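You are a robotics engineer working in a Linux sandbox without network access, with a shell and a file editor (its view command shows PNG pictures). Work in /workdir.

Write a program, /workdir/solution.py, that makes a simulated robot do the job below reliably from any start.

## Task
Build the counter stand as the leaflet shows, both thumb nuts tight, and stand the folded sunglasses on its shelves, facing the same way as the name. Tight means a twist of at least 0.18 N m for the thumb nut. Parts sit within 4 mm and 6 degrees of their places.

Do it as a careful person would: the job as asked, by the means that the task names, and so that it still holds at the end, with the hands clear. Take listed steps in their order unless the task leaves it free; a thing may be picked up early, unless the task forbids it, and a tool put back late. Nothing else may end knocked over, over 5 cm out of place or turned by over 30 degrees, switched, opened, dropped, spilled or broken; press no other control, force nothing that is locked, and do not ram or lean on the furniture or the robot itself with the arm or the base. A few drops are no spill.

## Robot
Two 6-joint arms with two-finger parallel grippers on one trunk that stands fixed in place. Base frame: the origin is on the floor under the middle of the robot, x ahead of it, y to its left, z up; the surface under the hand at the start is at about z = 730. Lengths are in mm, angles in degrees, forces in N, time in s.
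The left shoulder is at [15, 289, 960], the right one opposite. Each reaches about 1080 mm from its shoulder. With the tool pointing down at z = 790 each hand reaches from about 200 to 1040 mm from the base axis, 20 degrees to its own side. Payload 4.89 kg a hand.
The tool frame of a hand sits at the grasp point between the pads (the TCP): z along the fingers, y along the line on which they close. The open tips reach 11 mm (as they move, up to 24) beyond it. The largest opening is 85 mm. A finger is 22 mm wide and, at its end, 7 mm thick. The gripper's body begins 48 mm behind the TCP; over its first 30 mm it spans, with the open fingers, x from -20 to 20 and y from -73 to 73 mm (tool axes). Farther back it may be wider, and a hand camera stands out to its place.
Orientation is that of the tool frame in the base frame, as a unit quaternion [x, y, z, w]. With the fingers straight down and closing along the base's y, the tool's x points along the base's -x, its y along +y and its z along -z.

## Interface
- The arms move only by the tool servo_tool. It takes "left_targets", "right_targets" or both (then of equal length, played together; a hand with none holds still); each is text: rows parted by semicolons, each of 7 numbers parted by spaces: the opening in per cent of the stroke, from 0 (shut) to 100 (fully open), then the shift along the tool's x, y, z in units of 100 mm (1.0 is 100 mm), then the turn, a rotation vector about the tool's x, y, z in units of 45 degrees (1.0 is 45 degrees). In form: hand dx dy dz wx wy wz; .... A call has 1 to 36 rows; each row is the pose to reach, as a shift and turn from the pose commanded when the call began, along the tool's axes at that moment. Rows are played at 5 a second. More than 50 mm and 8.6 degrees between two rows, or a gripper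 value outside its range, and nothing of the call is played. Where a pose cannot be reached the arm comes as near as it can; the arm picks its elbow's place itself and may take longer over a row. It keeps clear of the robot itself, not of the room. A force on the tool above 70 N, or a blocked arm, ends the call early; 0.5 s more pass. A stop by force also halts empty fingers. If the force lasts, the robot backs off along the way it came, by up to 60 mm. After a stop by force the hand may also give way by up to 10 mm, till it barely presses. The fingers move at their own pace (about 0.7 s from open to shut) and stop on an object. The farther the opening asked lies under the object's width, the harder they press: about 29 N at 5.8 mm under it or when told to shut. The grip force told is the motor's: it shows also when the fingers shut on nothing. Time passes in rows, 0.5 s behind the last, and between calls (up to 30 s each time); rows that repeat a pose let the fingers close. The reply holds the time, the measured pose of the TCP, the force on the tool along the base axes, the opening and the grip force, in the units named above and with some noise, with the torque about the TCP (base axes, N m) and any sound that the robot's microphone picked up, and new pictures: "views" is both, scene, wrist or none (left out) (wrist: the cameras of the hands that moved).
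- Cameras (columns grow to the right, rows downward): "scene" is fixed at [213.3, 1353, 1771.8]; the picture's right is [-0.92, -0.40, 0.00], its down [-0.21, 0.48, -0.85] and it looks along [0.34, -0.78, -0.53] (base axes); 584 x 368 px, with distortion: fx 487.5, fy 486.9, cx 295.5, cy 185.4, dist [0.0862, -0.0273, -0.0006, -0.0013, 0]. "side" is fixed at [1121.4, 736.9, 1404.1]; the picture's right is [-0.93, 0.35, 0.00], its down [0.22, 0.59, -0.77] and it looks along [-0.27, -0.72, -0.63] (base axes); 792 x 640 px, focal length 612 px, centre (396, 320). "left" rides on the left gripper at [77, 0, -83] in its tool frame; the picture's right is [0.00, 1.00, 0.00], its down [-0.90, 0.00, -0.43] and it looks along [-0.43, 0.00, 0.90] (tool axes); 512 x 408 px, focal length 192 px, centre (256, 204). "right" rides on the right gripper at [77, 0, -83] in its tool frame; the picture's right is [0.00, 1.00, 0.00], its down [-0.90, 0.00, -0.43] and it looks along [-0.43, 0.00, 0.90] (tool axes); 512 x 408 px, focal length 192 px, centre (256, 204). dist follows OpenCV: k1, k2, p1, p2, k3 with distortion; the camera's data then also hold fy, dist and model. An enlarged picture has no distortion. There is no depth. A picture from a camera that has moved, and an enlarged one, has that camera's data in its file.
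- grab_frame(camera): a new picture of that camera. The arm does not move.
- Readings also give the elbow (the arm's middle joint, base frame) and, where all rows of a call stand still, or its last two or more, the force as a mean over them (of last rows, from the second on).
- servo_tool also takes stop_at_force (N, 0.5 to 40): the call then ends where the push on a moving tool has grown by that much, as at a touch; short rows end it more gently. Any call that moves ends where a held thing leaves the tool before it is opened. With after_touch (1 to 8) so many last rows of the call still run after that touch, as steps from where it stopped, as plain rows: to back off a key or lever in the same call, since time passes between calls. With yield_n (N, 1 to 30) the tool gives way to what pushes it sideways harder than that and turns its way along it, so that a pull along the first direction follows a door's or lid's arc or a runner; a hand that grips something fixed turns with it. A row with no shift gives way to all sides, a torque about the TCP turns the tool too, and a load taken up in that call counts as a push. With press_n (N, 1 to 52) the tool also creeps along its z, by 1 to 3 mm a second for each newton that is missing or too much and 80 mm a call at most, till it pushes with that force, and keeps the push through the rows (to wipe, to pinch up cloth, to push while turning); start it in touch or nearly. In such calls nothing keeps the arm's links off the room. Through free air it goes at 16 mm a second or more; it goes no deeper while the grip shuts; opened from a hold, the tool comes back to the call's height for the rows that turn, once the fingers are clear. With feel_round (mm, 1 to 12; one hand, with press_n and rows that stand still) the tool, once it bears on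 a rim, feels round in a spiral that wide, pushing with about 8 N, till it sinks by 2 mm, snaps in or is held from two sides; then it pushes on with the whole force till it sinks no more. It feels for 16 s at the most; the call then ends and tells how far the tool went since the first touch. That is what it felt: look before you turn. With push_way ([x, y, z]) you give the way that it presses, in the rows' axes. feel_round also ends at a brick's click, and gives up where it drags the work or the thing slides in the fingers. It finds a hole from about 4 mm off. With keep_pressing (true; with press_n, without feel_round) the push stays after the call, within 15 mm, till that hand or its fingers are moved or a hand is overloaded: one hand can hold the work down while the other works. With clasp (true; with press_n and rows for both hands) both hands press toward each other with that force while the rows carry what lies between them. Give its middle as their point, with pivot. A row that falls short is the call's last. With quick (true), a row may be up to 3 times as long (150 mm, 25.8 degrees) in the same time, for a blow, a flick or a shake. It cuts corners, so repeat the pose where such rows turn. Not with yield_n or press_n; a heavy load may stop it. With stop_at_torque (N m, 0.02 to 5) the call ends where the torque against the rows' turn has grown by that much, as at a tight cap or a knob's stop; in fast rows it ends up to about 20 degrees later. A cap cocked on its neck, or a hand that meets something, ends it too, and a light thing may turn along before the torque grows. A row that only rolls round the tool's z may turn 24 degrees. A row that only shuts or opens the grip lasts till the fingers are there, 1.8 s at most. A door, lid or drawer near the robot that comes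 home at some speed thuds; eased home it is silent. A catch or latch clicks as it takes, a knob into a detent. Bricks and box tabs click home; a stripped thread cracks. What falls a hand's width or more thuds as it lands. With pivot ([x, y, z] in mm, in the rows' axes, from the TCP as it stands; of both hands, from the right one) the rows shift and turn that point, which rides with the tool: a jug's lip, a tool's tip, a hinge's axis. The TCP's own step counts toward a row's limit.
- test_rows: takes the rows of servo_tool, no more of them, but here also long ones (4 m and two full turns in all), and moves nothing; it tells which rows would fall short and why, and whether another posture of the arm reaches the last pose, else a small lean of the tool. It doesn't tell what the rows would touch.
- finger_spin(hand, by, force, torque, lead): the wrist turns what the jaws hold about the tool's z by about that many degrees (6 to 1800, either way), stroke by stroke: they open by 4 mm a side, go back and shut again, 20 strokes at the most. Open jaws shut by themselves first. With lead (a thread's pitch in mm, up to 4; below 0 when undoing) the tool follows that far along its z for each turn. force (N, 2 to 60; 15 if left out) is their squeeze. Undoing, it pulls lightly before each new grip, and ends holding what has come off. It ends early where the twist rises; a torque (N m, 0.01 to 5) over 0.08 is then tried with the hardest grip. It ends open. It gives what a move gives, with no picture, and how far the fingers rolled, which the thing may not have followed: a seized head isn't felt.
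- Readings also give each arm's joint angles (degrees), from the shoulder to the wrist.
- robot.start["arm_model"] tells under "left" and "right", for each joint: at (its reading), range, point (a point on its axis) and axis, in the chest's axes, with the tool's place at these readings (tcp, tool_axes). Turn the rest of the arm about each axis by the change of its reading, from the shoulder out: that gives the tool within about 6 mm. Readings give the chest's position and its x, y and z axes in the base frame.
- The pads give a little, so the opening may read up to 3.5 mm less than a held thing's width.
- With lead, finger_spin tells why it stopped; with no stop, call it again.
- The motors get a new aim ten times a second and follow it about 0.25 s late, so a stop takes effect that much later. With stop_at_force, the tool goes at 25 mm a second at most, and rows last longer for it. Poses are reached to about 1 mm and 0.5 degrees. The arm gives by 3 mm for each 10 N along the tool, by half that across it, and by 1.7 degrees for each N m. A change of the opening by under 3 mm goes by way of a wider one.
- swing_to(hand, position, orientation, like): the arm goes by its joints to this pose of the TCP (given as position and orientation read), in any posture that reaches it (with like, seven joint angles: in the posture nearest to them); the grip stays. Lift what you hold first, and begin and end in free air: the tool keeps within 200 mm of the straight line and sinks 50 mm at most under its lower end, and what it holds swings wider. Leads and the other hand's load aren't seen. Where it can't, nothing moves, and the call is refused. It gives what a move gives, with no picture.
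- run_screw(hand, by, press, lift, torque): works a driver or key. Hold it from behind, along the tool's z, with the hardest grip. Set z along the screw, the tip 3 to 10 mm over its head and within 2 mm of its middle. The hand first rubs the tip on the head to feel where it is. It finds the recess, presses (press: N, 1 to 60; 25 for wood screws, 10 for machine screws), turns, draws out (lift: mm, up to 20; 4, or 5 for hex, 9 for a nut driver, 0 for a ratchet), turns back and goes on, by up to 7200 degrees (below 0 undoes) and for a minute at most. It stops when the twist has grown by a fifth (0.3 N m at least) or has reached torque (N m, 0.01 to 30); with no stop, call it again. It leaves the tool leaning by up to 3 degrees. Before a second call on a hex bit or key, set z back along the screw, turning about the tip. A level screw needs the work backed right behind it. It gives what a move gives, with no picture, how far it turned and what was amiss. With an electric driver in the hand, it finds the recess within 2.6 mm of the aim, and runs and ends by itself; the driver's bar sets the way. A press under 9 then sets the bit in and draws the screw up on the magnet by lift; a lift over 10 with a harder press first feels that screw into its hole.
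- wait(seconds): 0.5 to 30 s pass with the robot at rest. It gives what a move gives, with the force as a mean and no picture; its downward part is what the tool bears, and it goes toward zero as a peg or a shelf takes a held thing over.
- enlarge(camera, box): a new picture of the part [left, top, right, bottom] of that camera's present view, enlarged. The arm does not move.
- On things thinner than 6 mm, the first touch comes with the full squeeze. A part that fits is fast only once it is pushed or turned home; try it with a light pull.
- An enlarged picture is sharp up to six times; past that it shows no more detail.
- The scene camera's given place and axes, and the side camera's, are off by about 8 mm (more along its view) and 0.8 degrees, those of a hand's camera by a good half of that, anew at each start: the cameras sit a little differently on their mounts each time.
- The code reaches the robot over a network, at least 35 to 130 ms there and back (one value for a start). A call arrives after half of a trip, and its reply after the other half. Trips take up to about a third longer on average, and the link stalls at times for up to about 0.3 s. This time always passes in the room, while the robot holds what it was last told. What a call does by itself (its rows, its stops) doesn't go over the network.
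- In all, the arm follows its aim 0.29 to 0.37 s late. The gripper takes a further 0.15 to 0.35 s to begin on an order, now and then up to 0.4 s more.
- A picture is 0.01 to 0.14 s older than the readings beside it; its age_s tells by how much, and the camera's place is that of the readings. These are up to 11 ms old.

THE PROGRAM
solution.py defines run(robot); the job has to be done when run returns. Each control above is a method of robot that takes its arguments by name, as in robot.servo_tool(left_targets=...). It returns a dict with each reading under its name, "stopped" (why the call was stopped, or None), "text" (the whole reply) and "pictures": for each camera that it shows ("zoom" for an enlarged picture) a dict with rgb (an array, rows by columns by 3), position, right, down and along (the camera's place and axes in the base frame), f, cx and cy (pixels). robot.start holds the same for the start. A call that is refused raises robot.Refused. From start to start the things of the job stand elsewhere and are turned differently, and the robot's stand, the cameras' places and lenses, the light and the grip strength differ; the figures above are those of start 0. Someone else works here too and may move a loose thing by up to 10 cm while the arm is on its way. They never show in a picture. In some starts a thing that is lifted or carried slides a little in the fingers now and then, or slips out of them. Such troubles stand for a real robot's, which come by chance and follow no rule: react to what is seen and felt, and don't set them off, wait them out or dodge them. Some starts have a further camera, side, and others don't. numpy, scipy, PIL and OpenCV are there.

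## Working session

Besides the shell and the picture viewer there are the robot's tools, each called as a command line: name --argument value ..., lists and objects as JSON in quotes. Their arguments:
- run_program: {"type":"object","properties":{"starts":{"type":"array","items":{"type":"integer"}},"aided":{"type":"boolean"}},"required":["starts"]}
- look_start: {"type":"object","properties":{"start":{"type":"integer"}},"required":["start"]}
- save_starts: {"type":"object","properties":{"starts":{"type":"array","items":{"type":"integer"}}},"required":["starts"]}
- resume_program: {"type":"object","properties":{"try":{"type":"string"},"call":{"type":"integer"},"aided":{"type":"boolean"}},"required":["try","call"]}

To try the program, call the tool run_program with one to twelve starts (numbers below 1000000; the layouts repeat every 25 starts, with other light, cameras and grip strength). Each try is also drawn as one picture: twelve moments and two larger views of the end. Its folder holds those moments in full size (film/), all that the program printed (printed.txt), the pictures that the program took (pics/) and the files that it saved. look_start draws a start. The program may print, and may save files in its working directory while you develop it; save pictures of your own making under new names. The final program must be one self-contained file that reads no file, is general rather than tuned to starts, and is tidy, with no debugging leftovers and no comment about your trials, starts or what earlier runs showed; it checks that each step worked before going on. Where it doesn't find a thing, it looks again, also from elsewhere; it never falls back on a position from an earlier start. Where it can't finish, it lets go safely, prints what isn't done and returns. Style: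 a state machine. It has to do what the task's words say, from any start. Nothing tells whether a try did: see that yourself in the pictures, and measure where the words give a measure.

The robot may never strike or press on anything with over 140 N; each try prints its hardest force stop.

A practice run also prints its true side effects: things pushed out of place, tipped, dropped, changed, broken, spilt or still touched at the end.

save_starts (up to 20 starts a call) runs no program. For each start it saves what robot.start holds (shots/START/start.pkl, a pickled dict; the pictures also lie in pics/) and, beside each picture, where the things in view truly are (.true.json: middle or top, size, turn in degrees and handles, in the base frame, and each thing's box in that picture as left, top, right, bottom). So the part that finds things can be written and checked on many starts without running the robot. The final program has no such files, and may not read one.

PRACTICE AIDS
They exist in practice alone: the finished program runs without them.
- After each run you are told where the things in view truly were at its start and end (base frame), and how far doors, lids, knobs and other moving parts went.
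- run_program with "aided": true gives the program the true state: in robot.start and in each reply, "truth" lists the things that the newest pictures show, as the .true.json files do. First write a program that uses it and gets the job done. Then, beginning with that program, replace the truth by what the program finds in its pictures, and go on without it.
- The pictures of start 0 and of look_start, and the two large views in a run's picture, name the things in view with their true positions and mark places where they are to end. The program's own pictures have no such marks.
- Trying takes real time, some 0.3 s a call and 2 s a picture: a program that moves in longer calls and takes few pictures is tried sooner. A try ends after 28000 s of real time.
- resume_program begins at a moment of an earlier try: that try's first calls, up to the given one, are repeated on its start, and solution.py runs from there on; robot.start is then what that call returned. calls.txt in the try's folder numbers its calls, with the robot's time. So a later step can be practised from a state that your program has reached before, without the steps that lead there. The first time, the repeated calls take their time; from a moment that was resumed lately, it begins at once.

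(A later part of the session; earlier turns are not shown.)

```bash
cd /workdir; ls; ls dev runs; wc -l src/*.py; cat build.sh; cat src/a_geometry.py src/b_arm.py
```

```text
build.sh
dev
pics
runs
shots
solution.py
src
start0
summ.py
summ.txt
dev:
aid1.py
cal0.pkl
col.py
cs.py
e1.py
e2.py
e3.py
e4.py
e5.py
fake.py
kin0.py
lay.py
m1.py
m2.py
m3.py
m4.py
m5.py
meas.py
mont.py
mp.py
off.py
qlib.py
r1.py
sv.py
t1.py
t2.py
t3.py
t4.py
v1.py
v2.py
v3.py
v4.py
v5.py
v6.py
v7.py
v8.py
v9.py
vl.py

runs:
003_start4
004_start4
005_start0
006_start0
007_start0
008_start0
009_start0
009_start1
009_start10
009_start11
009_start2
009_start3
009_start4
009_start5
009_start6
009_start7
009_start8
009_start9
010_start0
010_start2
010_start3
010_start6
  147 src/a_geometry.py
  105 src/b_arm.py
  244 src/c_parts.py
  389 src/d_vision.py
  246 src/e_plan.py
  144 src/f_cell.py
 1275 total
#!/bin/bash
# usage: build.sh [extra files appended] -> /workdir/solution.py
cd /workdir; cat src/[a-z]_*.py "$@" > solution.py
"""Builds the counter stand and stands the sunglasses on it.

Lengths are in mm, angles in degrees, forces in N. A frame is a 4 x 4 matrix; a box is the
matrix that maps the cube [-1, 1]^3 onto it. Leading array axes broadcast throughout.
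"""
import functools
import itertools
from dataclasses import dataclass, replace

import cv2
import numpy as np
from scipy.spatial.transform import Rotation

# ---------------------------------------------------------------------------- geometry

X, Y, Z = np.eye(3)
CUBE = np.array(list(itertools.product((-1.0, 1.0), repeat=3)))
inv = np.linalg.inv


def frame(place=(0, 0, 0), turn=(0, 0, 0)):
    """Frames from places and rotation vectors."""
    place, turn = np.broadcast_arrays(np.asarray(place, float), np.asarray(turn, float))
    axes = Rotation.from_rotvec(np.radians(turn).reshape(-1, 3)).as_matrix()
    out = np.zeros(place.shape[:-1] + (4, 4))
    out[..., :3, :3] = axes.reshape(place.shape[:-1] + (3, 3))
    out[..., :3, 3] = place
    out[..., 3, 3] = 1
    return out


def about(axis, angles):
    return frame(turn=np.multiply.outer(angles, axis))


def along(axis, lengths):
    return frame(np.multiply.outer(lengths, axis))


def frame_of_axes(place, x, y, z):
    out = frame(place)
    out[:3, :3] = Rotation.from_matrix(np.column_stack([x, y, z])).as_matrix()
    return out


def place_of(frames):
    return frames[..., :3, 3]


def turn_of(frames):
    vectors = Rotation.from_matrix(frames[..., :3, :3].reshape(-1, 3, 3)).as_rotvec()
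    return np.degrees(vectors).reshape(frames.shape[:-2] + (3,))


def length(vectors):
    return np.linalg.norm(vectors, axis=-1)


def unit(vectors):
    return vectors / np.maximum(length(vectors), 1e-9)[..., None]


def apart(a, b):
    """Distance and angle between frames."""
    step = inv(a) @ b
    return length(place_of(step)), length(turn_of(step))


def blend(a, b, shares):
    """Frames on the straight way from a to b."""
    step = inv(a) @ b
    return a @ frame(np.multiply.outer(shares, place_of(step)), np.multiply.outer(shares, turn_of(step)))


def carry(frames, points):
    """Points (n x 3) taken out of each of the frames."""
    return points @ np.swapaxes(frames[..., :3, :3], -1, -2) + frames[..., None, :3, 3]


def box(*spans):
    """A box from its span along each axis: (low, high), or half its size about zero."""
    low, high = np.array([s if np.ndim(s) else (-s, s) for s in spans], float).T
    out = np.diag([*(high - low) / 2, 1.0])
    out[:3, 3] = (low + high) / 2
    return out


def bar(start, end, half_width, half_thickness):
    """A box between two points (y, z), half_width wide along x."""
    dy, dz = np.subtract(end, start)
    lie = frame((0, *start), X * np.degrees(np.arctan2(dz, dy)))
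    return lie @ box(half_width, (0, np.hypot(dy, dz)), half_thickness)


def clearance(groups, obstacles, enough=30.0):
    """The least gap between each group of boxes and the obstacles, at most `enough`."""
    shape, groups = groups.shape[:-3], groups.reshape((-1,) + groups.shape[-3:])
    least = np.full(len(groups), float(enough))
    if not len(groups) or not len(obstacles):
        return least.reshape(shape)
    middle, extent = place_of(groups), np.abs(groups[..., :3, :3]).sum(-1) + enough
    for obstacle in obstacles:
        spread = np.abs(obstacle[:3, :3]).sum(-1)
        group, member = np.nonzero((np.abs(middle - obstacle[:3, 3]) < extent + spread).all(-1))
        if len(group):
            np.minimum.at(least, group, gap(groups[group, member], obstacle))
    return least.reshape(shape)


def gap(boxes, other):
    """The gaps between boxes and one other box, by separating axes (below zero: overlap)."""
    half = length(other[:3, :3].T)
    axes = other[:3, :3] / half
    offset = (place_of(boxes) - other[:3, 3]) @ axes
    edges = np.swapaxes(boxes[:, :3, :3], 1, 2) @ axes
    own = unit(edges)
    fixed = np.broadcast_to(np.eye(3), own.shape)
    normals = np.concatenate([own, fixed, unit(np.cross(own[:, :, None], fixed[:, None])).reshape(-1, 9, 3)], 1)
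    gaps = (np.abs(normals @ offset[..., None])[..., 0] - np.abs(normals) @ half
            - np.abs(normals @ np.swapaxes(edges, 1, 2)).sum(-1))
    return np.where(length(normals) > 0.5, gaps, -np.inf).max(1)


def first_hit(starts, rays, boxes):
    """After how many of its own lengths each ray meets a box (inf: never)."""
    nearest = np.full(np.broadcast_shapes(starts.shape, rays.shape)[:-1], np.inf)
    for inverse in inv(boxes):
        origin, way = carry(inverse, starts), rays @ inverse[:3, :3].T
        way = np.where(np.abs(way) < 1e-9, 1e-9, way)
        low, high = (-1 - origin) / way, (1 - origin) / way
        enter, leave = np.maximum(np.minimum(low, high).max(-1), 0), np.maximum(low, high).min(-1)
        nearest = np.where(enter < leave, np.minimum(nearest, enter), nearest)
    return nearest


def hidden(eyes, points, boxes, slack=0.8):
    """Whether boxes lie between each eye and the points, ending over `slack` short of them."""
    rays = eyes[..., None, :] - points
    return first_hit(points + slack * unit(rays), rays, boxes) < 1


def grown(boxes, margin):
    out = boxes.copy()
    out[..., :3, :3] *= 1 + margin / np.linalg.norm(boxes[..., :3, :3], axis=-2, keepdims=True)
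    return out


# ---------------------------------------------------------------------------- the arms

UPPER_ARM, FOREARM, WRIST_OFFSET, WRIST_LINK, HAND_LENGTH = 425.0, 392.0, 134.0, 100.0, 242.0
JOINT_LOW = np.array([-120, -70, 12, -55, 18, -170])
JOINT_HIGH = np.array([120, 105, 155, 262, 162, 170])
STROKE = 85.0
TABLE_HEIGHT = 730.0
CAMERA_MOUNT = frame_of_axes((77, 0, -83), Y, (-0.9027, 0, -0.4303), (-0.4303, 0, 0.9027))
TRUNK = box((-150, 150), 520, (0, 820))


def finger_reach(opening):
    """How far the finger tips stand beyond the TCP."""
    return np.sqrt(57.15 ** 2 - (opening / 2 - 5.5) ** 2) - 32.85


@functools.cache
def gripper_boxes(opening):
    """The gripper in the tool frame; the two pads come first."""
    y, tip = opening / 2, finger_reach(opening)
    knuckle = (57 + 0.07 * opening, -63 - 0.28 * opening)
    finger = np.array([box(11, (y, y + 7), (tip - 38, tip)),
                       bar((y + 7, tip - 24), (y + 24, tip - 51), 13, 5),
                       box(14, (y + 1, y + 30), (tip - 57, tip - 40)),
                       bar((y + 25, tip - 51), knuckle, 14, 7),
                       bar((13, -77), (y + 7, tip - 46), 20, 6)])
    fingers = np.stack([finger, about(Z, 180) @ finger], 1).reshape(-1, 4, 4)
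    body = [box(20, 63, (-92, -62)), box(31, 36, (-80, -60)), box(38, 42, (-150, -78)),
            box((-56, -30), 18, (-124, -84)), box((37, 75), 8, (-130, -102)), CAMERA_MOUNT @ box(15, 15, (-30, -3))]
    return np.concatenate([fingers, body])


class Arm:
    """One arm: its kinematics, its readings and the pose that it was last told."""

    def __init__(self, name, start):
        self.name = name
        self.side = 1 if name == "left" else -1
        chest = np.round(start["chest position"])
        self.base = chest + start["arm_model"][name]["point"][0]
        self.camera_error = np.zeros(6)
        self.table_tone = np.zeros(3, np.float32)
        self.offsets = []
        self.load = self.grip = None
        self.read(start)
        self.command = self.tool
        self.opening = STROKE

    def read(self, reply):
        def value(key):
            return np.array(reply[f"{self.name}_{key}"], float)

        self.reading = frame(value("position"), np.degrees(Rotation.from_quat(value("orientation")).as_rotvec()))
        self.joints = np.delete(value("joint angles"), 2)
        self.width, self.force, self.torque = float(value("gripper_width")), value("force"), value("torque")

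    @property
    def tool(self):
        """The measured tool frame, made to agree with the places that the hand camera reports."""
        return frame(np.mean(self.offsets[-12:], 0) if self.offsets else (0, 0, 0)) @ self.reading

    def solve(self, tools):
        """Joint angles for tool frames, and their distance from the limits (below zero: out of reach)."""
        x, z = tools[..., :3, 0], tools[..., :3, 2]
        wrist = place_of(tools) - HAND_LENGTH * z - self.base
        radius = np.maximum(length(wrist[..., :2]), WRIST_OFFSET + 1)
        heading = np.arctan2(wrist[..., 1], wrist[..., 0]) + self.side * np.arcsin(WRIST_OFFSET / radius)
        ahead = np.stack([np.cos(heading), np.sin(heading), 0 * heading], -1)
        bend = np.arccos(np.clip(-self.side * (z * np.cross(Z, ahead)).sum(-1), -1, 1))
        pitch = np.arctan2(-z[..., 2], (z * ahead).sum(-1))
        link = np.sin(pitch)[..., None] * ahead + np.cos(pitch)[..., None] * Z
        rest = wrist - WRIST_LINK * link
        out, up = (rest * ahead).sum(-1), rest[..., 2]
        cosine = (out ** 2 + up ** 2 - UPPER_ARM ** 2 - FOREARM ** 2) / (2 * UPPER_ARM * FOREARM)
        elbow = np.arccos(np.clip(cosine, -1, 1))
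        shoulder = np.arctan2(out, up) - np.arctan2(FOREARM * np.sin(elbow), UPPER_ARM + FOREARM * np.cos(elbow))
        roll = np.arctan2(self.side * (np.cross(link, x) * z).sum(-1), -(link * x).sum(-1))
        joints = np.degrees(np.stack([-self.side * heading, shoulder, elbow,
                                      shoulder + elbow + np.pi / 2 - pitch, bend, roll], -1))
        return joints, np.minimum(joints - JOINT_LOW, JOINT_HIGH - joints).min(-1)

    def links(self, joints):
        """The tool frames for joint angles, and the boxes of the arm's links."""
        q, s = np.moveaxis(joints, -1, 0), self.side
        upper = frame(self.base) @ about(Z, -s * q[0]) @ about(Y, q[1])
        fore = upper @ along(Z, UPPER_ARM) @ about(Y, q[2])
        wrist = fore @ along(Z, FOREARM) @ about(Y, 90 - q[3])
        hand = wrist @ frame((0, -s * WRIST_OFFSET, WRIST_LINK)) @ about(Z, s * (q[4] - 90)) @ about(Y, 90)
        tools = hand @ about(Z, -s * q[5]) @ along(Z, HAND_LENGTH)
        inward = along(Y, -s * WRIST_OFFSET)
        boxes = [upper @ inward @ box(62, 68, (-60, UPPER_ARM + 60)), fore @ box(62, 68, 62),
                 fore @ box(46, 52, (0, FOREARM + 46)), wrist @ box(46, 75, 46),
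                 wrist @ inward @ box(44, 52, (-62, 60)), hand @ box(44, 44, (-62, 95))]
        return tools, np.stack(boxes, -3)

    def boxes(self, joints, hand_boxes):
        """The boxes of the arm's links and of what rides on its tool frame."""
        tools, links = self.links(joints)
        return np.concatenate([links, tools[..., None, :, :] @ hand_boxes], -3)

    def body(self):
        """The boxes of the arm and its gripper as they stand."""
        return self.boxes(self.solve(self.tool)[0], gripper_boxes(min(round(self.width), STROKE)))
```

```bash
cd /workdir; cat src/c_parts.py
```

```text
# ---------------------------------------------------------------------------- the parts
# Each part's frame has its origin at the bottom, z up and the front towards -y.

PICK_SLACK, RELEASE_SLACK = 18.0, 10.0


@dataclass(eq=False)
class Grip:
    """A way to hold a part: the tool frame in the part's frame."""
    tool: np.ndarray
    width: float
    cost: float = 0.0
    spot: tuple = (0, 0, 0)
    slack: float = PICK_SLACK
    askew: bool = False

    def opening(self, releasing=False):
        slack = min(self.slack, RELEASE_SLACK) if releasing and not self.askew else self.slack
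        return min(self.width + slack, STROKE)


def grips_across(axis, width, spots, bites, cost=0.0, leans=range(-180, 180, 15)):
    """Grips that close along `axis` on the spots (place, cost), with the tips `bites` past them."""
    start = frame_of_axes((0, 0, 0), np.cross(axis, -Z), axis, -Z)
    turns = (start @ about(Y, list(leans))[:, None] @ about(Z, [0, 180])).reshape(-1, 4, 4)
    return [Grip(tool, width, cost + extra + 0.04 * (max(bites) - bite), spot)
            for spot, extra in spots for bite in bites
            for tool in frame(spot) @ turns @ along(Z, bite - finger_reach(width))]


def tools_of(grips):
    return np.array([grip.tool for grip in grips]).reshape(-1, 4, 4)


def prism(radius, span, sides=12):
    """Boxes whose union is a regular prism about z, with its corners at the radius."""
    slab = box(radius * np.cos(np.pi / sides), radius * np.sin(np.pi / sides), span)
    return list(about(Z, np.arange(sides // 2) * 360 / sides) @ slab)


def inside(points, boxes):
    if not len(boxes):
        return np.zeros(len(points), bool)
    return (np.abs(carry(inv(boxes), points)) < 1).all(-1).any(0)


def steps_along(half, spacing):
    """Evenly spread points on the line from -half to half."""
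    count = int(np.ceil(2 * length(half) / spacing))
    return np.outer((np.arange(count) + 0.5) / count * 2 - 1, half)


def box_edges(solids, hollows=(), spacing=3.0):
    """The outer edges of the solids less the hollows: rows of a point and the normals on its two sides."""
    rows = []
    for shape, axis in itertools.product([*solids, *hollows], range(3)):
        way, first, second = np.roll(shape[:3, :3].T, -axis, 0)
        signs = np.array(list(itertools.product((-1, 1), repeat=2)))
        for corner in signs @ [first, second]:
            points = shape[:3, 3] + corner + steps_along(way, spacing)
            probes = [points + 0.2 * side for side in signs @ unit(np.array([first, second]))]
            filled = np.array([inside(probe, solids) & ~inside(probe, hollows) for probe in probes])
            normals = -signs[filled.argmax(0), :, None] * unit(np.array([first, second]))
            rows.append(np.concatenate([points[:, None], normals], 1)[filled.sum(0) == 1])
    return np.concatenate(rows)


def rim_edges(middle, first, second, facing, outer=1, count=32):
    """The edge of an ellipse with the given half axes, on a face with the normal `facing`."""
    angles = np.linspace(0, 2 * np.pi, count, endpoint=False)[:, None]
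    points = middle + np.cos(angles) * first + np.sin(angles) * second
    normals = unit(np.cos(angles) * first / (first @ first) + np.sin(angles) * second / (second @ second))
    return np.stack([points, outer * normals, np.tile(facing, (count, 1))], 1)


def limb_edges(radius, heights):
    """The lines on a cylinder about z that can form its outline."""
    turns = about(Z, np.arange(0, 360, 15))[:, :3, :3]
    normals = about(Z, [-7.5, 7.5])[:, :3, 0]
    return np.concatenate([np.array([(radius, 0, z), *normals]) @ np.swapaxes(turns, 1, 2) for z in heights])


def box_faces(solids, spacing):
    """The surface of the solids: rows of a point and its normal, as long as the area that it stands for."""
    rows = []
    for shape, axis, sign in itertools.product(solids, range(3), (-1, 1)):
        out, first, second = np.roll(shape[:3, :3].T, -axis, 0)
        grid = (steps_along(first, spacing)[:, None] + steps_along(second, spacing)).reshape(-1, 3)
        points = shape[:3, 3] + sign * out + grid
        normal = sign * unit(out) * length(first) * length(second) / len(grid)
        rows += [(point, normal) for point in points[~inside(points + 0.2 * unit(normal), solids)]]
    return np.array(rows)


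class Shape:
    """What is known of one kind of thing: its solids, its looks and the ways to hold it."""

    def __init__(self, solids, colour, edges=None, faces=None, hull=None, grips=(), symmetry=1):
        self.solids = np.array(solids)
        self.colour = colour
        self.hull = self.solids if hull is None else np.array(hull)
        self.corners = carry(self.hull, CUBE).reshape(-1, 3)
        self.middle = (self.corners.min(0) + self.corners.max(0)) / 2
        self.radius = length(self.corners - self.middle).max()
        self.edges = box_edges(solids) if edges is None else edges
        self.faces = box_faces(solids, self.radius / 10) if faces is None else faces
        self.turns = about(Z, np.arange(symmetry) * 360 / symmetry)
        self.grips = self.admitted(grips)

    def admitted(self, grips):
        """The grips at which nothing but the pads meets the part."""
        if not grips:
            return []
        opened = np.array([gripper_boxes(grip.opening()) for grip in grips])
        shut = np.array([gripper_boxes(grip.width)[2:] for grip in grips])
        boxes = np.concatenate([opened, along(Z, -20) @ opened, shut], 1)
        return list(itertools.compress(grips, clearance(tools_of(grips)[:, None] @ boxes, self.hull, 2) > 0.5))


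def post(height):
    spots = [((0, 0, height - 14), 0), ((0, 0, height - 30), 0.15)] + [((0, 0, 60), 0.5)] * (height > 100)
    tenon = [((0, 0, height + 10), 0)]
    grips = [grip for axis in (X, Y) for grip in
             grips_across(axis, 18, spots, [10]) + grips_across(axis, 10.6, tenon, [6], 1.0)]
    body = [box(7, 7, (0, 3)), box(9, 9, (3, height)), box(5.5, 5.5, (height, height + 16.3)),
            box(3.8, 3.8, (height + 16.3, height + 19))]
    edges = np.concatenate([box_edges(body, spacing=2.5), limb_edges(2.85, height + np.arange(21, 30, 1.5))])
    hull = [box(9, 9, (0, height)), box(5.3, 5.3, (height, height + 18)), box(2.8, 2.8, (height + 17, height + 31))]
    return Shape(body, "maple", edges, hull=hull, grips=grips, symmetry=4)


def stud():
    """The end of a post, in the frame of the nut that is tight on it."""
    edges = np.concatenate([limb_edges(2.85, np.arange(1, 9.5, 0.4)), rim_edges(11 * Z, 2.1 * X, 2.1 * Y, Z, count=16)])
    return Shape(prism(2.6, (0, 9)) + prism(1.9, (9, 11)), None, edges)


def upright():
    spots = [((0, 0, 162), 0), ((0, 0, 140), 0.2), ((0, 0, 105), 0.6)]
    body = [box(7, 7, (0, 3)), box(9, 9, (3, 175)), box(7, 7, (175, 178))]
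    return Shape(body, "black", box_edges(body, [box((2.5, 9), 2.6, (28, 175))]), hull=[box(9, 9, (0, 178))],
                 grips=grips_across(Y, 18, spots, [10]) + grips_across(X, 18, spots, [10], 0.1))


def shelf():
    lips = [box(79, span, (6, 12)) for span in ((-54, -50.5), (-21.5, -18))]
    solids = [box(12, 12, (0, 20)), box(13.3, (-18, 12), (0, 6)), box(79, (-54, -18), (0, 6)), *lips]
    grips = (grips_across(X, 24, [((0, 0, 14), 0)], [2, 6])
             + grips_across(Y, 66, [((0, -21, 8), 0)], [-1, 2, 5], 0.3)
             + grips_across(Y, 36, [((x, -36, 8), 0) for x in (-60, -36, 36, 60)], [-1, 2, 5], 3.0))
    return Shape(solids, "black", box_edges(solids, [box(6.2, 6.2, (0, 20))], 2.5), grips=grips)


def nut():
    spot = [((0, 0, 10.5), 0)]
    grips = (grips_across(Y, 27.3, spot, [6.5], leans=[0])
             + grips_across(Y, 27.3, spot, [0, 2, 5], 2.0, [lean for lean in range(-180, 181, 10) if lean]))
    rims = [(16, 13.7, Z, 1), (4.5, 13.7, -Z, 1), (0, 8.3, -Z, 1), (16, 3.2, Z, -1), (0, 3.2, -Z, -1)]
    edges = [rim_edges(z * Z, radius * X, radius * Y, facing, outer) for z, radius, facing, outer in rims]
    return Shape(prism(13.5, (4.5, 16)) + prism(8, (0, 4.5)), "brass", np.concatenate(edges + [limb_edges(13.7, range(6, 16))]),
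                 hull=[box(13.6, 13.6, (5, 16)), box(9, 9, (0, 5))], grips=grips, symmetry=14)


def mirror():
    spots = [((0, 0, 116), 0)] + [((x, 0, 116), 0.3) for x in (-22, 22)] + [
        ((x, 0, z), 0.8) for x in (-44, 44) for z in (116, 70)]
    rim = [((x, 0, 124), 0.6) for x in (-32, 32)]
    grips = grips_across(Y, 4, spots, [10]) + grips_across(Y, 4, rim, [7], leans=range(-70, 71, 5))
    return Shape([box(58.5, 2, (0, 130))], None, grips=grips, symmetry=2)


def board():
    spots = [((x, 0, 19), abs(x) / 50) for x in (-62, -30, 0, 30, 62)]
    return Shape([box(80, 14, (0, 32))], "maple", grips=grips_across(Y, 28, spots, [2, 10]))


def sunglasses(colour):
    temple = np.array([bar((0, 32.5), (92, 32), 1.5, 3.5), bar((92, 32), (125, 3), 1.5, 3)])
    frame_parts = np.array([*frame((70, 11, 0), 87.7 * Z) @ temple, *frame((-70, 6, 0), -87.5 * Z) @ temple, box(9, 3, (27, 34)),
                            box((65, 71.5), 3, (27, 37)), box((-71.5, -65), 3, (27, 37)), box((67, 70), (3, 9.5), (29, 36))])
    rims = [rim_edges((x, y, 21.5), wide * X, high * Z, np.sign(y) * Y, outer)
            for x in (-36, 36) for y in (-2.5, 2.5) for wide, high, outer in ((30, 21.5, 1), (26, 17.5, -1))]
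    edges = np.concatenate(rims + [box_edges(frame_parts, spacing=5)])
    faces = np.concatenate([np.stack([edges[:, 0] - 1.5 * edges[:, 3 - side], edges[:, side]], 1) for side in (1, 2)])
    lenses = [frame((x, 0, 21.5)) @ box(wide, 1, high) for x in (-36, 36) for wide, high in ((24, 7), (15, 14))]
    spots = [((x, 6.5, 32), abs(x) / 100) for x in (-54, -36, 0, 36, 54)]
    grips = grips_across(Y, 19, spots, [10])
    grips += [replace(grip, slack=8, cost=grip.cost + 0.8) for grip in grips]
    return Shape([*frame_parts, *lenses], colour, edges, faces, grips=grips,
                 hull=[box(71.5, (-3, 16), (27, 43)), box(66, (-3, 16), (0, 27))])


def socket_block(size, places, colour):
    """A slab with square holes; the colour "pit" is that of the holes."""
    slab = [box(size[0] / 2, size[1] / 2, (0, size[2]))]
    holes = [frame((x, y, size[2])) @ box(9.2, 9.2, (-1, 0)) for x, y in places]
    edges = np.concatenate([box_edges(slab, spacing=6), box_edges(slab, holes, 1.6)[len(box_edges(slab, spacing=1.6)):]])
    return Shape(slab, colour, edges, box_faces(holes, 5) if colour == "pit" else None)


def easel():
    sheet = [about(X, -30) @ box(210, (0, 3), (0, 308))]
    stand = [bar((156, 262), (280, 0), 210, 2), box(209, (64, 230), (0, 100))]
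    return Shape(sheet + stand, "paper", box_edges(sheet, spacing=12), box_faces(sheet, 22))


FOOT_HOLES = np.array([(-88, -6), (88, -6), (-62, 48), (62, 48)], float)
FOOT_HEIGHT = 36.0
FOOT = socket_block((340, 140, FOOT_HEIGHT), FOOT_HOLES, "pit")
BLOCK = socket_block((160, 204, 26), [(-45, -71.5), (45, -71.5), (-45, 3.5), (45, 3.5)], "slate")
EASEL = easel()
SHORT_POST, LONG_POST, STUD, UPRIGHT, SHELF, NUT = post(70), post(125), stud(), upright(), shelf(), nut()
MIRROR, BOARD, ORANGE_GLASSES, WHITE_GLASSES = mirror(), board(), sunglasses("orange"), sunglasses("white")


@dataclass(eq=False)
class Thing:
    name: str
    shape: Shape
    pose: np.ndarray

    @property
    def hull(self):
        return self.pose @ self.shape.hull


@dataclass(eq=False)
class Step:
    """One part going to its seat (in the foot's frame), from `entry` above it."""
    name: str
    seat: np.ndarray
    entry: float
    flat: bool = False


STEPS = [Step("short post", frame((-88, -6, 8)), 28), Step("long post", frame((88, -6, 8)), 28),
         Step("shelf", frame((-88, -6, 78)), 31, True), Step("shelf", frame((88, -6, 133)), 31, True),
         Step("nut", frame((-88, -6, 98)), 11, True), Step("nut", frame((88, -6, 153)), 11, True),
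         Step("upright", frame((-62, 48, 8)), 28), Step("upright", frame((62, 48, 8), 180 * Z), 28),
         Step("mirror", frame((0, 48, 36)), 150), Step("board", frame((0, 48, 174)), 12, True),
         Step("orange glasses", frame((-88, -48.5, 84)), 6, True),
         Step("white glasses", frame((88, -48.5, 139)), 6, True)]
```

```bash
cd /workdir; cat src/d_vision.py
```

```text
# ---------------------------------------------------------------------------- vision

FRAME_SIZE = np.array([512, 408])
FOCAL = 191.8
EDGE_WAYS = 8
CAMERA_DOUBT = np.array([5, 5, 5, 0.6, 0.6, 0.6])


def ramp(values, zero, one):
    return np.clip((values - zero) / (one - zero), 0, 1)


def all_of(*shares):
    return np.minimum.reduce(shares)


def shifted(shifts):
    """Frames from rows of three shifts and three turns."""
    return frame(shifts[..., :3], shifts[..., 3:])


def sample(image, pixels):
    """The image's values between its pixels."""
    rows = pixels.reshape(-1, pixels.shape[-2], 2).astype(np.float32)
    values = cv2.remap(image, rows, None, cv2.INTER_LINEAR, borderMode=cv2.BORDER_REPLICATE)
    return values.reshape(pixels.shape[:-1] + image.shape[2:])


def tangents_of(edges):
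    return unit(np.cross(edges[:, 1], edges[:, 2]))


def showing(edges, eyes):
    """How plainly edges show from the eyes (in their own frame): 1 on the outline, less on a crease."""
    first, second = (eyes @ edges[:, side].T > (edges[:, 0] * edges[:, side]).sum(-1) for side in (1, 2))
    return (first ^ second) + np.float32(0.5) * (first & second & ((edges[:, 1] * edges[:, 2]).sum(-1) < 0.7))


class Picture:
    """A picture from a hand camera, with the boxes of the robot that may hide things in it."""

    def __init__(self, data, arm, screens):
        self.rgb, self.arm, self.screens = data["rgb"], arm, screens
        self.mount = frame_of_axes(data["position"], data["right"], data["down"], data["along"])
        self.focal, self.centre = data["f"], np.array([data["cx"], data["cy"]]) - 0.5
        self.size = np.array(self.rgb.shape[1::-1])
        self.tool = self.mount @ inv(CAMERA_MOUNT)
        self.smooth = cv2.GaussianBlur(self.rgb.astype(np.float32), (0, 0), 0.8) + 6
        self.tone = np.log(self.smooth)

    @property
    def camera(self):
        return self.mount @ shifted(self.arm.camera_error)

    def pixels(self, local):
        """Where points in the camera's frame show."""
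        return self.focal * local[..., :2] / np.maximum(local[..., 2:], 1) + self.centre

    def project(self, points):
        return self.pixels(carry(inv(self.camera), points))

    def within(self, pixels, margin=3):
        return ((pixels > margin) & (pixels < self.size - 1 - margin)).all(-1)

    def rays(self, pixels):
        local = np.concatenate([(pixels - self.centre) / self.focal, np.ones_like(pixels[..., :1])], -1)
        return local @ self.camera[:3, :3].T

    def depths(self, boxes):
        """The depth of the nearest box at each pixel."""
        grid = np.stack(np.meshgrid(*(np.arange(1.5, size, 4) for size in self.size)), -1)
        depths = np.full(grid.shape[:2], 1e4, np.float32)
        for shape, corners in zip(boxes, carry(inv(self.camera) @ boxes, CUBE)):
            if corners[:, 2].max() > 0:
                pixels = self.pixels(corners) / 4
                (left, top), (right, bottom) = np.clip([pixels.min(0) - 1, pixels.max(0) + 2], 0, 1e4).astype(int)
                part = np.s_[top:bottom, left:right]
                depths[part] = np.minimum(depths[part], first_hit(self.camera[None, :3, 3], self.rays(grid[part]), shape[None]))
        return cv2.resize(cv2.erode(depths, np.ones((2, 2))), self.size, interpolation=cv2.INTER_NEAREST)

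    def tint(self, colour):
        """For each pixel, from 0 to 1, how well it fits a material. Colours count relative to the table's."""
        red, light, blue = np.moveaxis(self.tone - self.arm.table_tone, -1, 0)
        red, blue = red - light, blue - light
        match colour:
            case "table":
                return all_of(ramp(abs(blue), 0.07, 0.045), ramp(abs(red), 0.05, 0.03), ramp(light, -0.7, -0.5))
            case "maple":
                return all_of(ramp(red - blue, 0.08, 0.14), ramp(red, 0.025, 0.05), ramp(blue, -0.33, -0.25), ramp(red, 0.22, 0.15))
            case "slate":
                return all_of(ramp(blue - red, 0.16, 0.23), ramp(light, -1.5, -1.2))
            case "black":
                glossy = all_of(ramp(blue, 0.02, 0.045), ramp(light, -0.1, -0.3), ramp(blue - red, 0.23, 0.17))
                return np.maximum(all_of(ramp(light, -0.8, -1.2), ramp(blue, -0.1, 0)), glossy)
            case "brass":
                glaring = all_of(ramp(light, 0.2, 0.3), ramp(blue, -0.04, -0.09), ramp(red, 0.04, 0.02))
                return np.maximum(all_of(ramp(blue, -0.17, -0.33), ramp(red + 0.15 * blue, 0.22, 0.14)), glaring)
            case "orange":
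                return ramp(red + 0.15 * blue, 0.14, 0.3)
            case "paper":
                paper = all_of(ramp(blue, 0.025, 0.045), ramp(light, -0.7, -0.5), ramp(blue - red, 0.15, 0.11))
                return cv2.morphologyEx(cv2.medianBlur(paper, 5), cv2.MORPH_CLOSE, self.disc(90))
            case "white":
                plain = cv2.morphologyEx(cv2.GaussianBlur(blue, (0, 0), 1.5), cv2.MORPH_OPEN, self.disc(40))
                return ramp(blue - np.clip(plain, -0.02, 0.03), 0.015, 0.04)
            case "pit":
                depth = cv2.morphologyEx(light, cv2.MORPH_BLACKHAT, self.disc(40))
                return all_of(ramp(depth, 0.1, 0.3), ramp(blue, 0.06, 0.02), ramp(red, 0.08, 0.05))

    def disc(self, size):
        """A patch that covers about `size` of the table."""
        return np.ones([int(size * self.focal / (self.mount[2, 3] - TABLE_HEIGHT)) | 1] * 2, np.uint8)

    def noise(self):
        """The usual slope of the tone where there is no edge."""
        return max(np.median(length(np.gradient(self.tone, axis=1))), 0.002)

    def edge_distances(self):
        """For each of the ways an edge can run, each pixel's distance from the nearest such edge."""
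        dx, dy = (cv2.Sobel(self.tone, cv2.CV_32F, *order, scale=1 / 8) for order in ((1, 0), (0, 1)))
        scale = 10 / self.noise
        edges = cv2.Canny(*((slope * scale).astype(np.int16) for slope in (dx, dy)), 18, 36, L2gradient=True) > 0
        ways = np.arctan2(2 * (dx * dy).sum(-1), (dx ** 2 - dy ** 2).sum(-1)) / 2 + np.pi / 2
        near = [edges & (np.cos(2 * (ways - k * np.pi / EDGE_WAYS)) > 0.75) for k in range(EDGE_WAYS)]
        return np.array([cv2.distanceTransform((~mask).astype(np.uint8), cv2.DIST_L2, 3) for mask in near])

    def edge_matches(self, edges, pose, reach, boxes):
        """Seeks the plain edges of a thing within `reach`: their points, normals, image places and weights."""
        eye = place_of(self.camera)
        points = carry(pose, edges[:, 0])
        pixels = self.project(points)
        ways = self.project(points + tangents_of(edges) @ pose[:3, :3].T) - pixels
        scales = self.focal / np.maximum((points - eye) @ self.camera[:3, 2], 1)
        weights = showing(edges, place_of(inv(pose) @ self.camera)) * self.within(pixels, 5) * length(ways) / scales
        live = weights > 0.15
        live[live] = ~hidden(eye, points[live], boxes)
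        if not live.any():
            return None
        pixels, ways, scales = pixels[live], unit(ways[live]), scales[live]
        normals, span = ways[:, ::-1] * (1, -1), np.maximum(reach * scales, 2.0)
        shares = np.linspace(-1, 1, 25)
        line = pixels[:, None] + np.multiply.outer(span, shares)[..., None] * normals[:, None]
        low, high = (sum(sample(self.smooth, line + (aside * ways + side * normals)[:, None]) for aside in (-1.5, 0, 1.5))
                     for side in (-0.5, 0.5))
        slopes = length((high - low) / low.mean(1, keepdims=True))
        before, middle, after = slopes[:, :-2], slopes[:, 1:-1], slopes[:, 2:]
        merits = ((middle > before) & (middle >= after) & (middle > 1.5 * self.noise)) * np.sqrt(middle) * np.exp(-shares[1:-1] ** 2)
        best = np.arange(len(line)), merits.argmax(1)
        fine = (before - after)[best] / np.minimum(2 * (before + after - 2 * middle)[best], -1e-9)
        offsets = span * (shares[1:-1][best[1]] + np.clip(fine, -0.5, 0.5) * (shares[1] - shares[0]))
        found = (merits[best] > 0) * ramp(middle[best] / self.noise, 1, 12)
        return Matches(self, edges[live, 0], normals / np.hypot(0.25 * scales, 0.45)[:, None],
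                       pixels + offsets[:, None] * normals, weights[live], found)


@dataclass
class Matches:
    """Points on a thing's edges and where a picture shows them. The normals scale pixels to likely errors."""
    picture: Picture
    points: np.ndarray
    normals: np.ndarray
    pixels: np.ndarray
    weights: np.ndarray
    found: np.ndarray

    def errors(self, poses, camera_errors):
        local = carry(inv(self.picture.mount @ shifted(camera_errors)) @ poses, self.points)
        return ((self.picture.pixels(local) - self.pixels) * self.normals).sum(-1)


class View:
    """A picture made ready to judge poses of one shape by its colour and its edges."""

    def __init__(self, picture, shape, depths, bare):
        """`depths` are those of the other things; `bare` marks where the background is plain."""
        self.picture, self.shape, self.depths = picture, shape, depths
        gain = 2 * picture.tint(shape.colour) - 1 if shape.colour else 0 * depths
        self.gain = np.where(bare, gain, np.minimum(gain, 0.2))
        self.edge_gain = np.where(bare, 1, 0.6).astype(np.float32)
        rng = np.random.default_rng(0)
        self.edges, self.faces = (rng.permutation(rows)[:260].astype(np.float32) for rows in (shape.edges, shape.faces))

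    def proposals(self, rest, count, rng):
        """Shifts over the table that put some point of the resting shape on a patch of its colour."""
        pixels = np.argwhere(self.gain > 0.4)[:, ::-1].astype(float)
        if not len(pixels):
            return np.zeros((0, 6))
        rays, points = self.picture.rays(rng.choice(pixels, count)), carry(rest, rng.choice(self.faces[:, 0], count))
        eye, yaws = place_of(self.picture.camera), rng.uniform(-180, 180, count)
        places = eye + rays * (points - eye)[:, 2:] / rays[:, 2:] - carry(about(Z, yaws), points[:, None])[:, 0]
        return np.column_stack([places, 0 * yaws, 0 * yaws, yaws])

    def locate(self, relative, points):
        """For each pose and point: the ray's slopes, the depth, the pixel's index and whether it is in sight."""
        picture = self.picture
        x, y, depth = np.moveaxis(relative[:, :3, :3] @ points.T + relative[:, :3, 3:], 1, 0)
        depth = np.maximum(depth, 1)
        slopes, seen, index = (x / depth, y / depth), depth > 20, 0
        for slope, centre, size, stride in zip(slopes, picture.centre, picture.size, (1, picture.size[0])):
            pixel = (slope * float(picture.focal) + float(centre + 0.5)).astype(np.int32)
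            seen &= (pixel > 1) & (pixel < size - 2)
            index = index + pixel * np.int32(stride)
        index *= seen
        return slopes, depth, index, seen & (depth < self.depths.take(index) + 3)

    def agreement(self, poses, tolerance):
        """For each pose: how much speaks for it, and how much of the shape is in sight (about 1 if all)."""
        relative = (inv(self.picture.camera) @ poses).astype(np.float32)
        middles = carry(relative, self.shape.middle[None])[:, 0]
        margin = -0.7 * self.shape.radius * self.picture.focal / np.maximum(middles[:, 2:], 20)
        live = self.picture.within(self.picture.pixels(middles), margin)
        scores, relative = np.zeros((2, len(poses))), relative[live]
        eyes = place_of(inv(relative))

        (right, down), depth, index, seen = self.locate(relative, self.edges[:, 0])
        dx, dy, dz = np.moveaxis(relative[:, :3, :3] @ tangents_of(self.edges).T, 1, 0)
        dx, dy = dx - dz * right, dy - dz * down
        bins = (np.arctan2(dy, dx) * (EDGE_WAYS / np.pi) + 2 * EDGE_WAYS + 0.5).astype(np.int32) % EDGE_WAYS
        distances = self.picture.edge_distances.take(bins * self.depths.size + index)
        hits = np.maximum(1 - distances / (float(tolerance * self.picture.focal) / depth + 1.5), -0.3)
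        weights = showing(self.edges, eyes) * np.hypot(dx, dy)
        weights *= seen / (weights.sum(1, keepdims=True) + 1e-9)
        scores[:, live] = (weights * hits * self.edge_gain.take(index)).sum(1), weights.sum(1)

        *_, index, seen = self.locate(relative, self.faces[:, 0])
        areas = seen * np.maximum(eyes @ self.faces[:, 1].T - (self.faces[:, 0] * self.faces[:, 1]).sum(-1), 0)
        scale = 4 / (length(self.faces[:, 1]).sum() * length(middles[live]))
        scores[:, live] += scale * (areas * self.gain.take(index)).sum(1), scale * areas.sum(1)
        return scores / 2


@dataclass
class Guess:
    """A shape's supposed pose, and how far it may be off along and about the axes of a pivot."""
    shape: Shape
    pose: np.ndarray
    pivot: np.ndarray
    doubt: np.ndarray

    def poses(self, shifts):
        return self.pivot @ shifted(shifts) @ inv(self.pivot) @ self.pose

    def search(self, views, shifts=None, scatter=None):
        """The shift that the views speak for most, by random search from the given or from likely shifts."""
        rng = np.random.default_rng(1)
        doubt = np.asarray(self.doubt, float)
        if shifts is None:
            shifts, scatter = rng.normal(size=(600, 6)) * doubt * np.linspace(0, 1.5, 600)[:, None], doubt * 0.4
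        shifts = shifts[:, None]
        for chains, share in ((60, 1), (30, 0.8), (16, 0.6), (10, 0.45), (6, 0.3), (4, 0.2), (2, 0.12), (1, 0.1), (1, 0)):
            flat = shifts.reshape(-1, 6)
            tolerance = 1 + share * min(np.max(scatter), 4)
            poses = self.poses(flat)
            gains, sights = sum(view.agreement(poses, tolerance) for view in views)
            scores = (gains / (sights + 0.4) - 0.004 * ((flat / np.maximum(doubt, 1e-6)) ** 2).sum(1)).reshape(shifts.shape[:2])
            best = shifts[np.arange(len(shifts)), scores.argmax(1)][np.argsort(-scores.max(1))]
            cells = np.round(best / (6 * share * scatter + 1e-3))
            best = best[np.sort(np.unique(cells, axis=0, return_index=True)[1])[:chains]]
            count = 10 + 100 // chains
            shifts = best[:, None] + rng.normal(size=(len(best), count, 6)) * scatter * share * (np.arange(count) > 0)[:, None]
        return best[0]

    def polish(self, pictures, boxes, shift, reaches=(2.5, 1.5, 1, 1), arms=()):
        """Fits the shape's edges to the pictures, and with them the errors of the cameras of `arms`."""
        doubt = np.concatenate([self.doubt] + [CAMERA_DOUBT] * len(arms))
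        values = np.concatenate([shift] + [arm.camera_error for arm in arms])
        probes = np.vstack([0 * doubt, 0.01 * np.eye(len(doubt))])
        for reach in reaches:
            pose = self.poses(values[:6])
            screens = np.concatenate([boxes, pose @ self.shape.solids])
            matches = [picture.edge_matches(self.shape.edges, pose, reach, np.concatenate([picture.screens, screens]))
                       for picture in pictures]
            matches = [match for match in matches if match]
            if not matches:
                return Fit(pose, 0.0, 0.0, np.asarray(self.doubt))
            weights, found = (np.concatenate([getattr(match, key) for match in matches]) for key in ("weights", "found"))
            for _ in range(4):
                trials = values + probes
                cameras = dict(zip(arms, np.split(trials, len(arms) + 1, 1)[1:]))
                errors = np.concatenate([match.errors(self.poses(trials[:, :6]), cameras.get(match.picture.arm, match.picture.arm.camera_error))
                                         for match in matches], 1)
                slopes = (errors[1:] - errors[0]) * 100 * doubt[:, None]
                trust = 0.15 * weights * found / (1 + (errors[0] / reach) ** 2) ** 1.5
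                spread = inv((slopes * trust) @ slopes.T + np.eye(len(doubt)))
                values -= doubt * (spread @ (slopes @ (trust * errors[0]) + values / np.maximum(doubt, 1e-9)))
            for arm, error in zip(arms, values[6:].reshape(-1, 6)):
                arm.camera_error = error.copy()
        quality = (weights * (found > 0) * (np.abs(errors[0]) < 2)).sum() / weights.sum()
        return Fit(self.poses(values[:6]), quality, weights.sum(), (doubt * np.sqrt(np.diag(spread)))[:6])


@dataclass
class Fit:
    """A measured pose, the share of its edges in sight that were found, their number, and its doubt."""
    pose: np.ndarray
    quality: float
    support: float
    doubt: np.ndarray
    agreement: float = 0.0
    sight: float = 0.0


class Scene:
    """The table and the things on it, and the ways to find them in pictures."""

    def __init__(self):
        self.table = TABLE_HEIGHT
        self.table_outline = None
        self.things = []

    def named(self, name):
        return [thing for thing in self.things if thing.name == name]

    @property
    def foot(self):
        return self.named("foot")[0]

    def solids(self, *without):
        return np.concatenate([np.zeros((0, 4, 4))] + [t.pose @ t.shape.solids for t in self.things if t not in without])

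    def find_table(self, pictures):
        """Learns the table's colour in each camera, and its outline."""
        grid = np.stack(np.meshgrid(np.arange(400.0, 1500, 5), np.arange(-1100.0, 1100, 5), self.table), -1)[:, :, 0]
        middle = grid[(np.abs(grid - (850, -50, self.table)) < (200, 450, 1)).all(-1)]
        for arm in {picture.arm for picture in pictures}:
            own = [(picture, picture.project(middle)) for picture in pictures if picture.arm is arm]
            tones = np.concatenate([sample(picture.tone, pixels[None])[0, picture.within(pixels)] for picture, pixels in own])
            arm.table_tone = np.median(tones - tones[:, 1:2], 0) + np.median(tones[:, 1])
        top = np.max([sample(p.tint("table"), p.project(grid)) * p.within(p.project(grid)) for p in pictures], 0)
        top = cv2.morphologyEx((top > 0.5).astype(np.uint8), cv2.MORPH_OPEN, np.ones((7, 7)))
        _, labels, sizes, _ = cv2.connectedComponentsWithStats(top)
        self.table_outline = cv2.convexHull(grid[labels == 1 + sizes[1:, -1].argmax(), :2].astype(np.float32))

    def table_mask(self, picture):
        """Where a picture shows the table top, or things in front of it."""
        corners = np.insert(self.table_outline[:, 0], 2, self.table, 1)
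        local = carry(inv(picture.camera), np.concatenate(np.linspace(corners, np.roll(corners, 1, 0), 20)))
        mask = np.zeros(picture.size[::-1], np.uint8)
        if (local[:, 2] > 15).sum() > 2:
            cv2.fillConvexPoly(mask, cv2.convexHull(picture.pixels(local[local[:, 2] > 15]).astype(np.int32)), 1)
        return cv2.erode(mask, np.ones((9, 9))) > 0

    def views(self, shape, pictures, *without):
        """The pictures made ready for a shape, allowing for all things but those named."""
        views = []
        for picture in pictures:
            feet = [thing for thing in self.named("foot") if thing not in without]
            depths = picture.depths(np.concatenate([picture.screens, self.solids(*without, *feet)]))
            bare = (depths > 5000) & (self.table_mask(picture) | (shape is EASEL))
            for foot in feet:
                depths = np.minimum(depths, picture.depths(foot.pose @ foot.shape.solids))
            views.append(View(picture, shape, depths, bare))
        return views

    def find(self, shape, pictures, *without, rests=(np.eye(4),)):
        """The best place for a shape anywhere on the table, lying in one of the given ways."""
        views = self.views(shape, pictures, *without)
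        areas = np.array([(view.gain > 0.4).sum() for view in views]) ** 0.5
        rng, fits = np.random.default_rng(2), []
        for rest in rests:
            rest = frame((*-carry(rest, shape.middle[None])[0, :2], self.table)) @ rest
            shifts = np.concatenate([view.proposals(rest, int(3000 * area / (areas.sum() + 1e-9)) + 1, rng)
                                     for view, area in zip(views, areas)])
            if len(shifts):
                guess = Guess(shape, rest, along(Z, self.table), (1e4, 1e4, 0, 0, 0, 1e4))
                size = 3 + shape.radius / 25
                shift = guess.search(views, shifts * (1, 1, 0, 0, 0, 1), np.array([size, size, 0, 0, 0, 80 * size / shape.radius]))
                fits.append(self.confirm(self.resting(shape, guess.poses(shift), 5), views, without))
        return max(fits, key=lambda fit: fit.agreement * min(fit.sight, 1), default=None)

    def resting(self, shape, pose, doubt):
        """The guess that a shape lies on the table near a pose."""
        pivot = frame(carry(pose, shape.middle[None])[0])
        return Guess(shape, pose, pivot, np.array([doubt, doubt, 0, 0, 0, min(60 * doubt / shape.radius, 20)]))

    def confirm(self, guess, views, without):
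        views = [view for view in views if view.agreement(guess.pose[None], 1)[1, 0] > 0] or views
        fit = guess.polish([view.picture for view in views], self.solids(*without), guess.search(views))
        score, fit.sight = sum(view.agreement(fit.pose[None], 1)[:, 0] for view in views)
        fit.agreement = score / max(fit.sight, 0.05)
        return fit

    def measure(self, guess, pictures, *without):
        """The pose near a guess that the pictures show."""
        return self.confirm(guess, self.views(guess.shape, pictures, *without), without)
```

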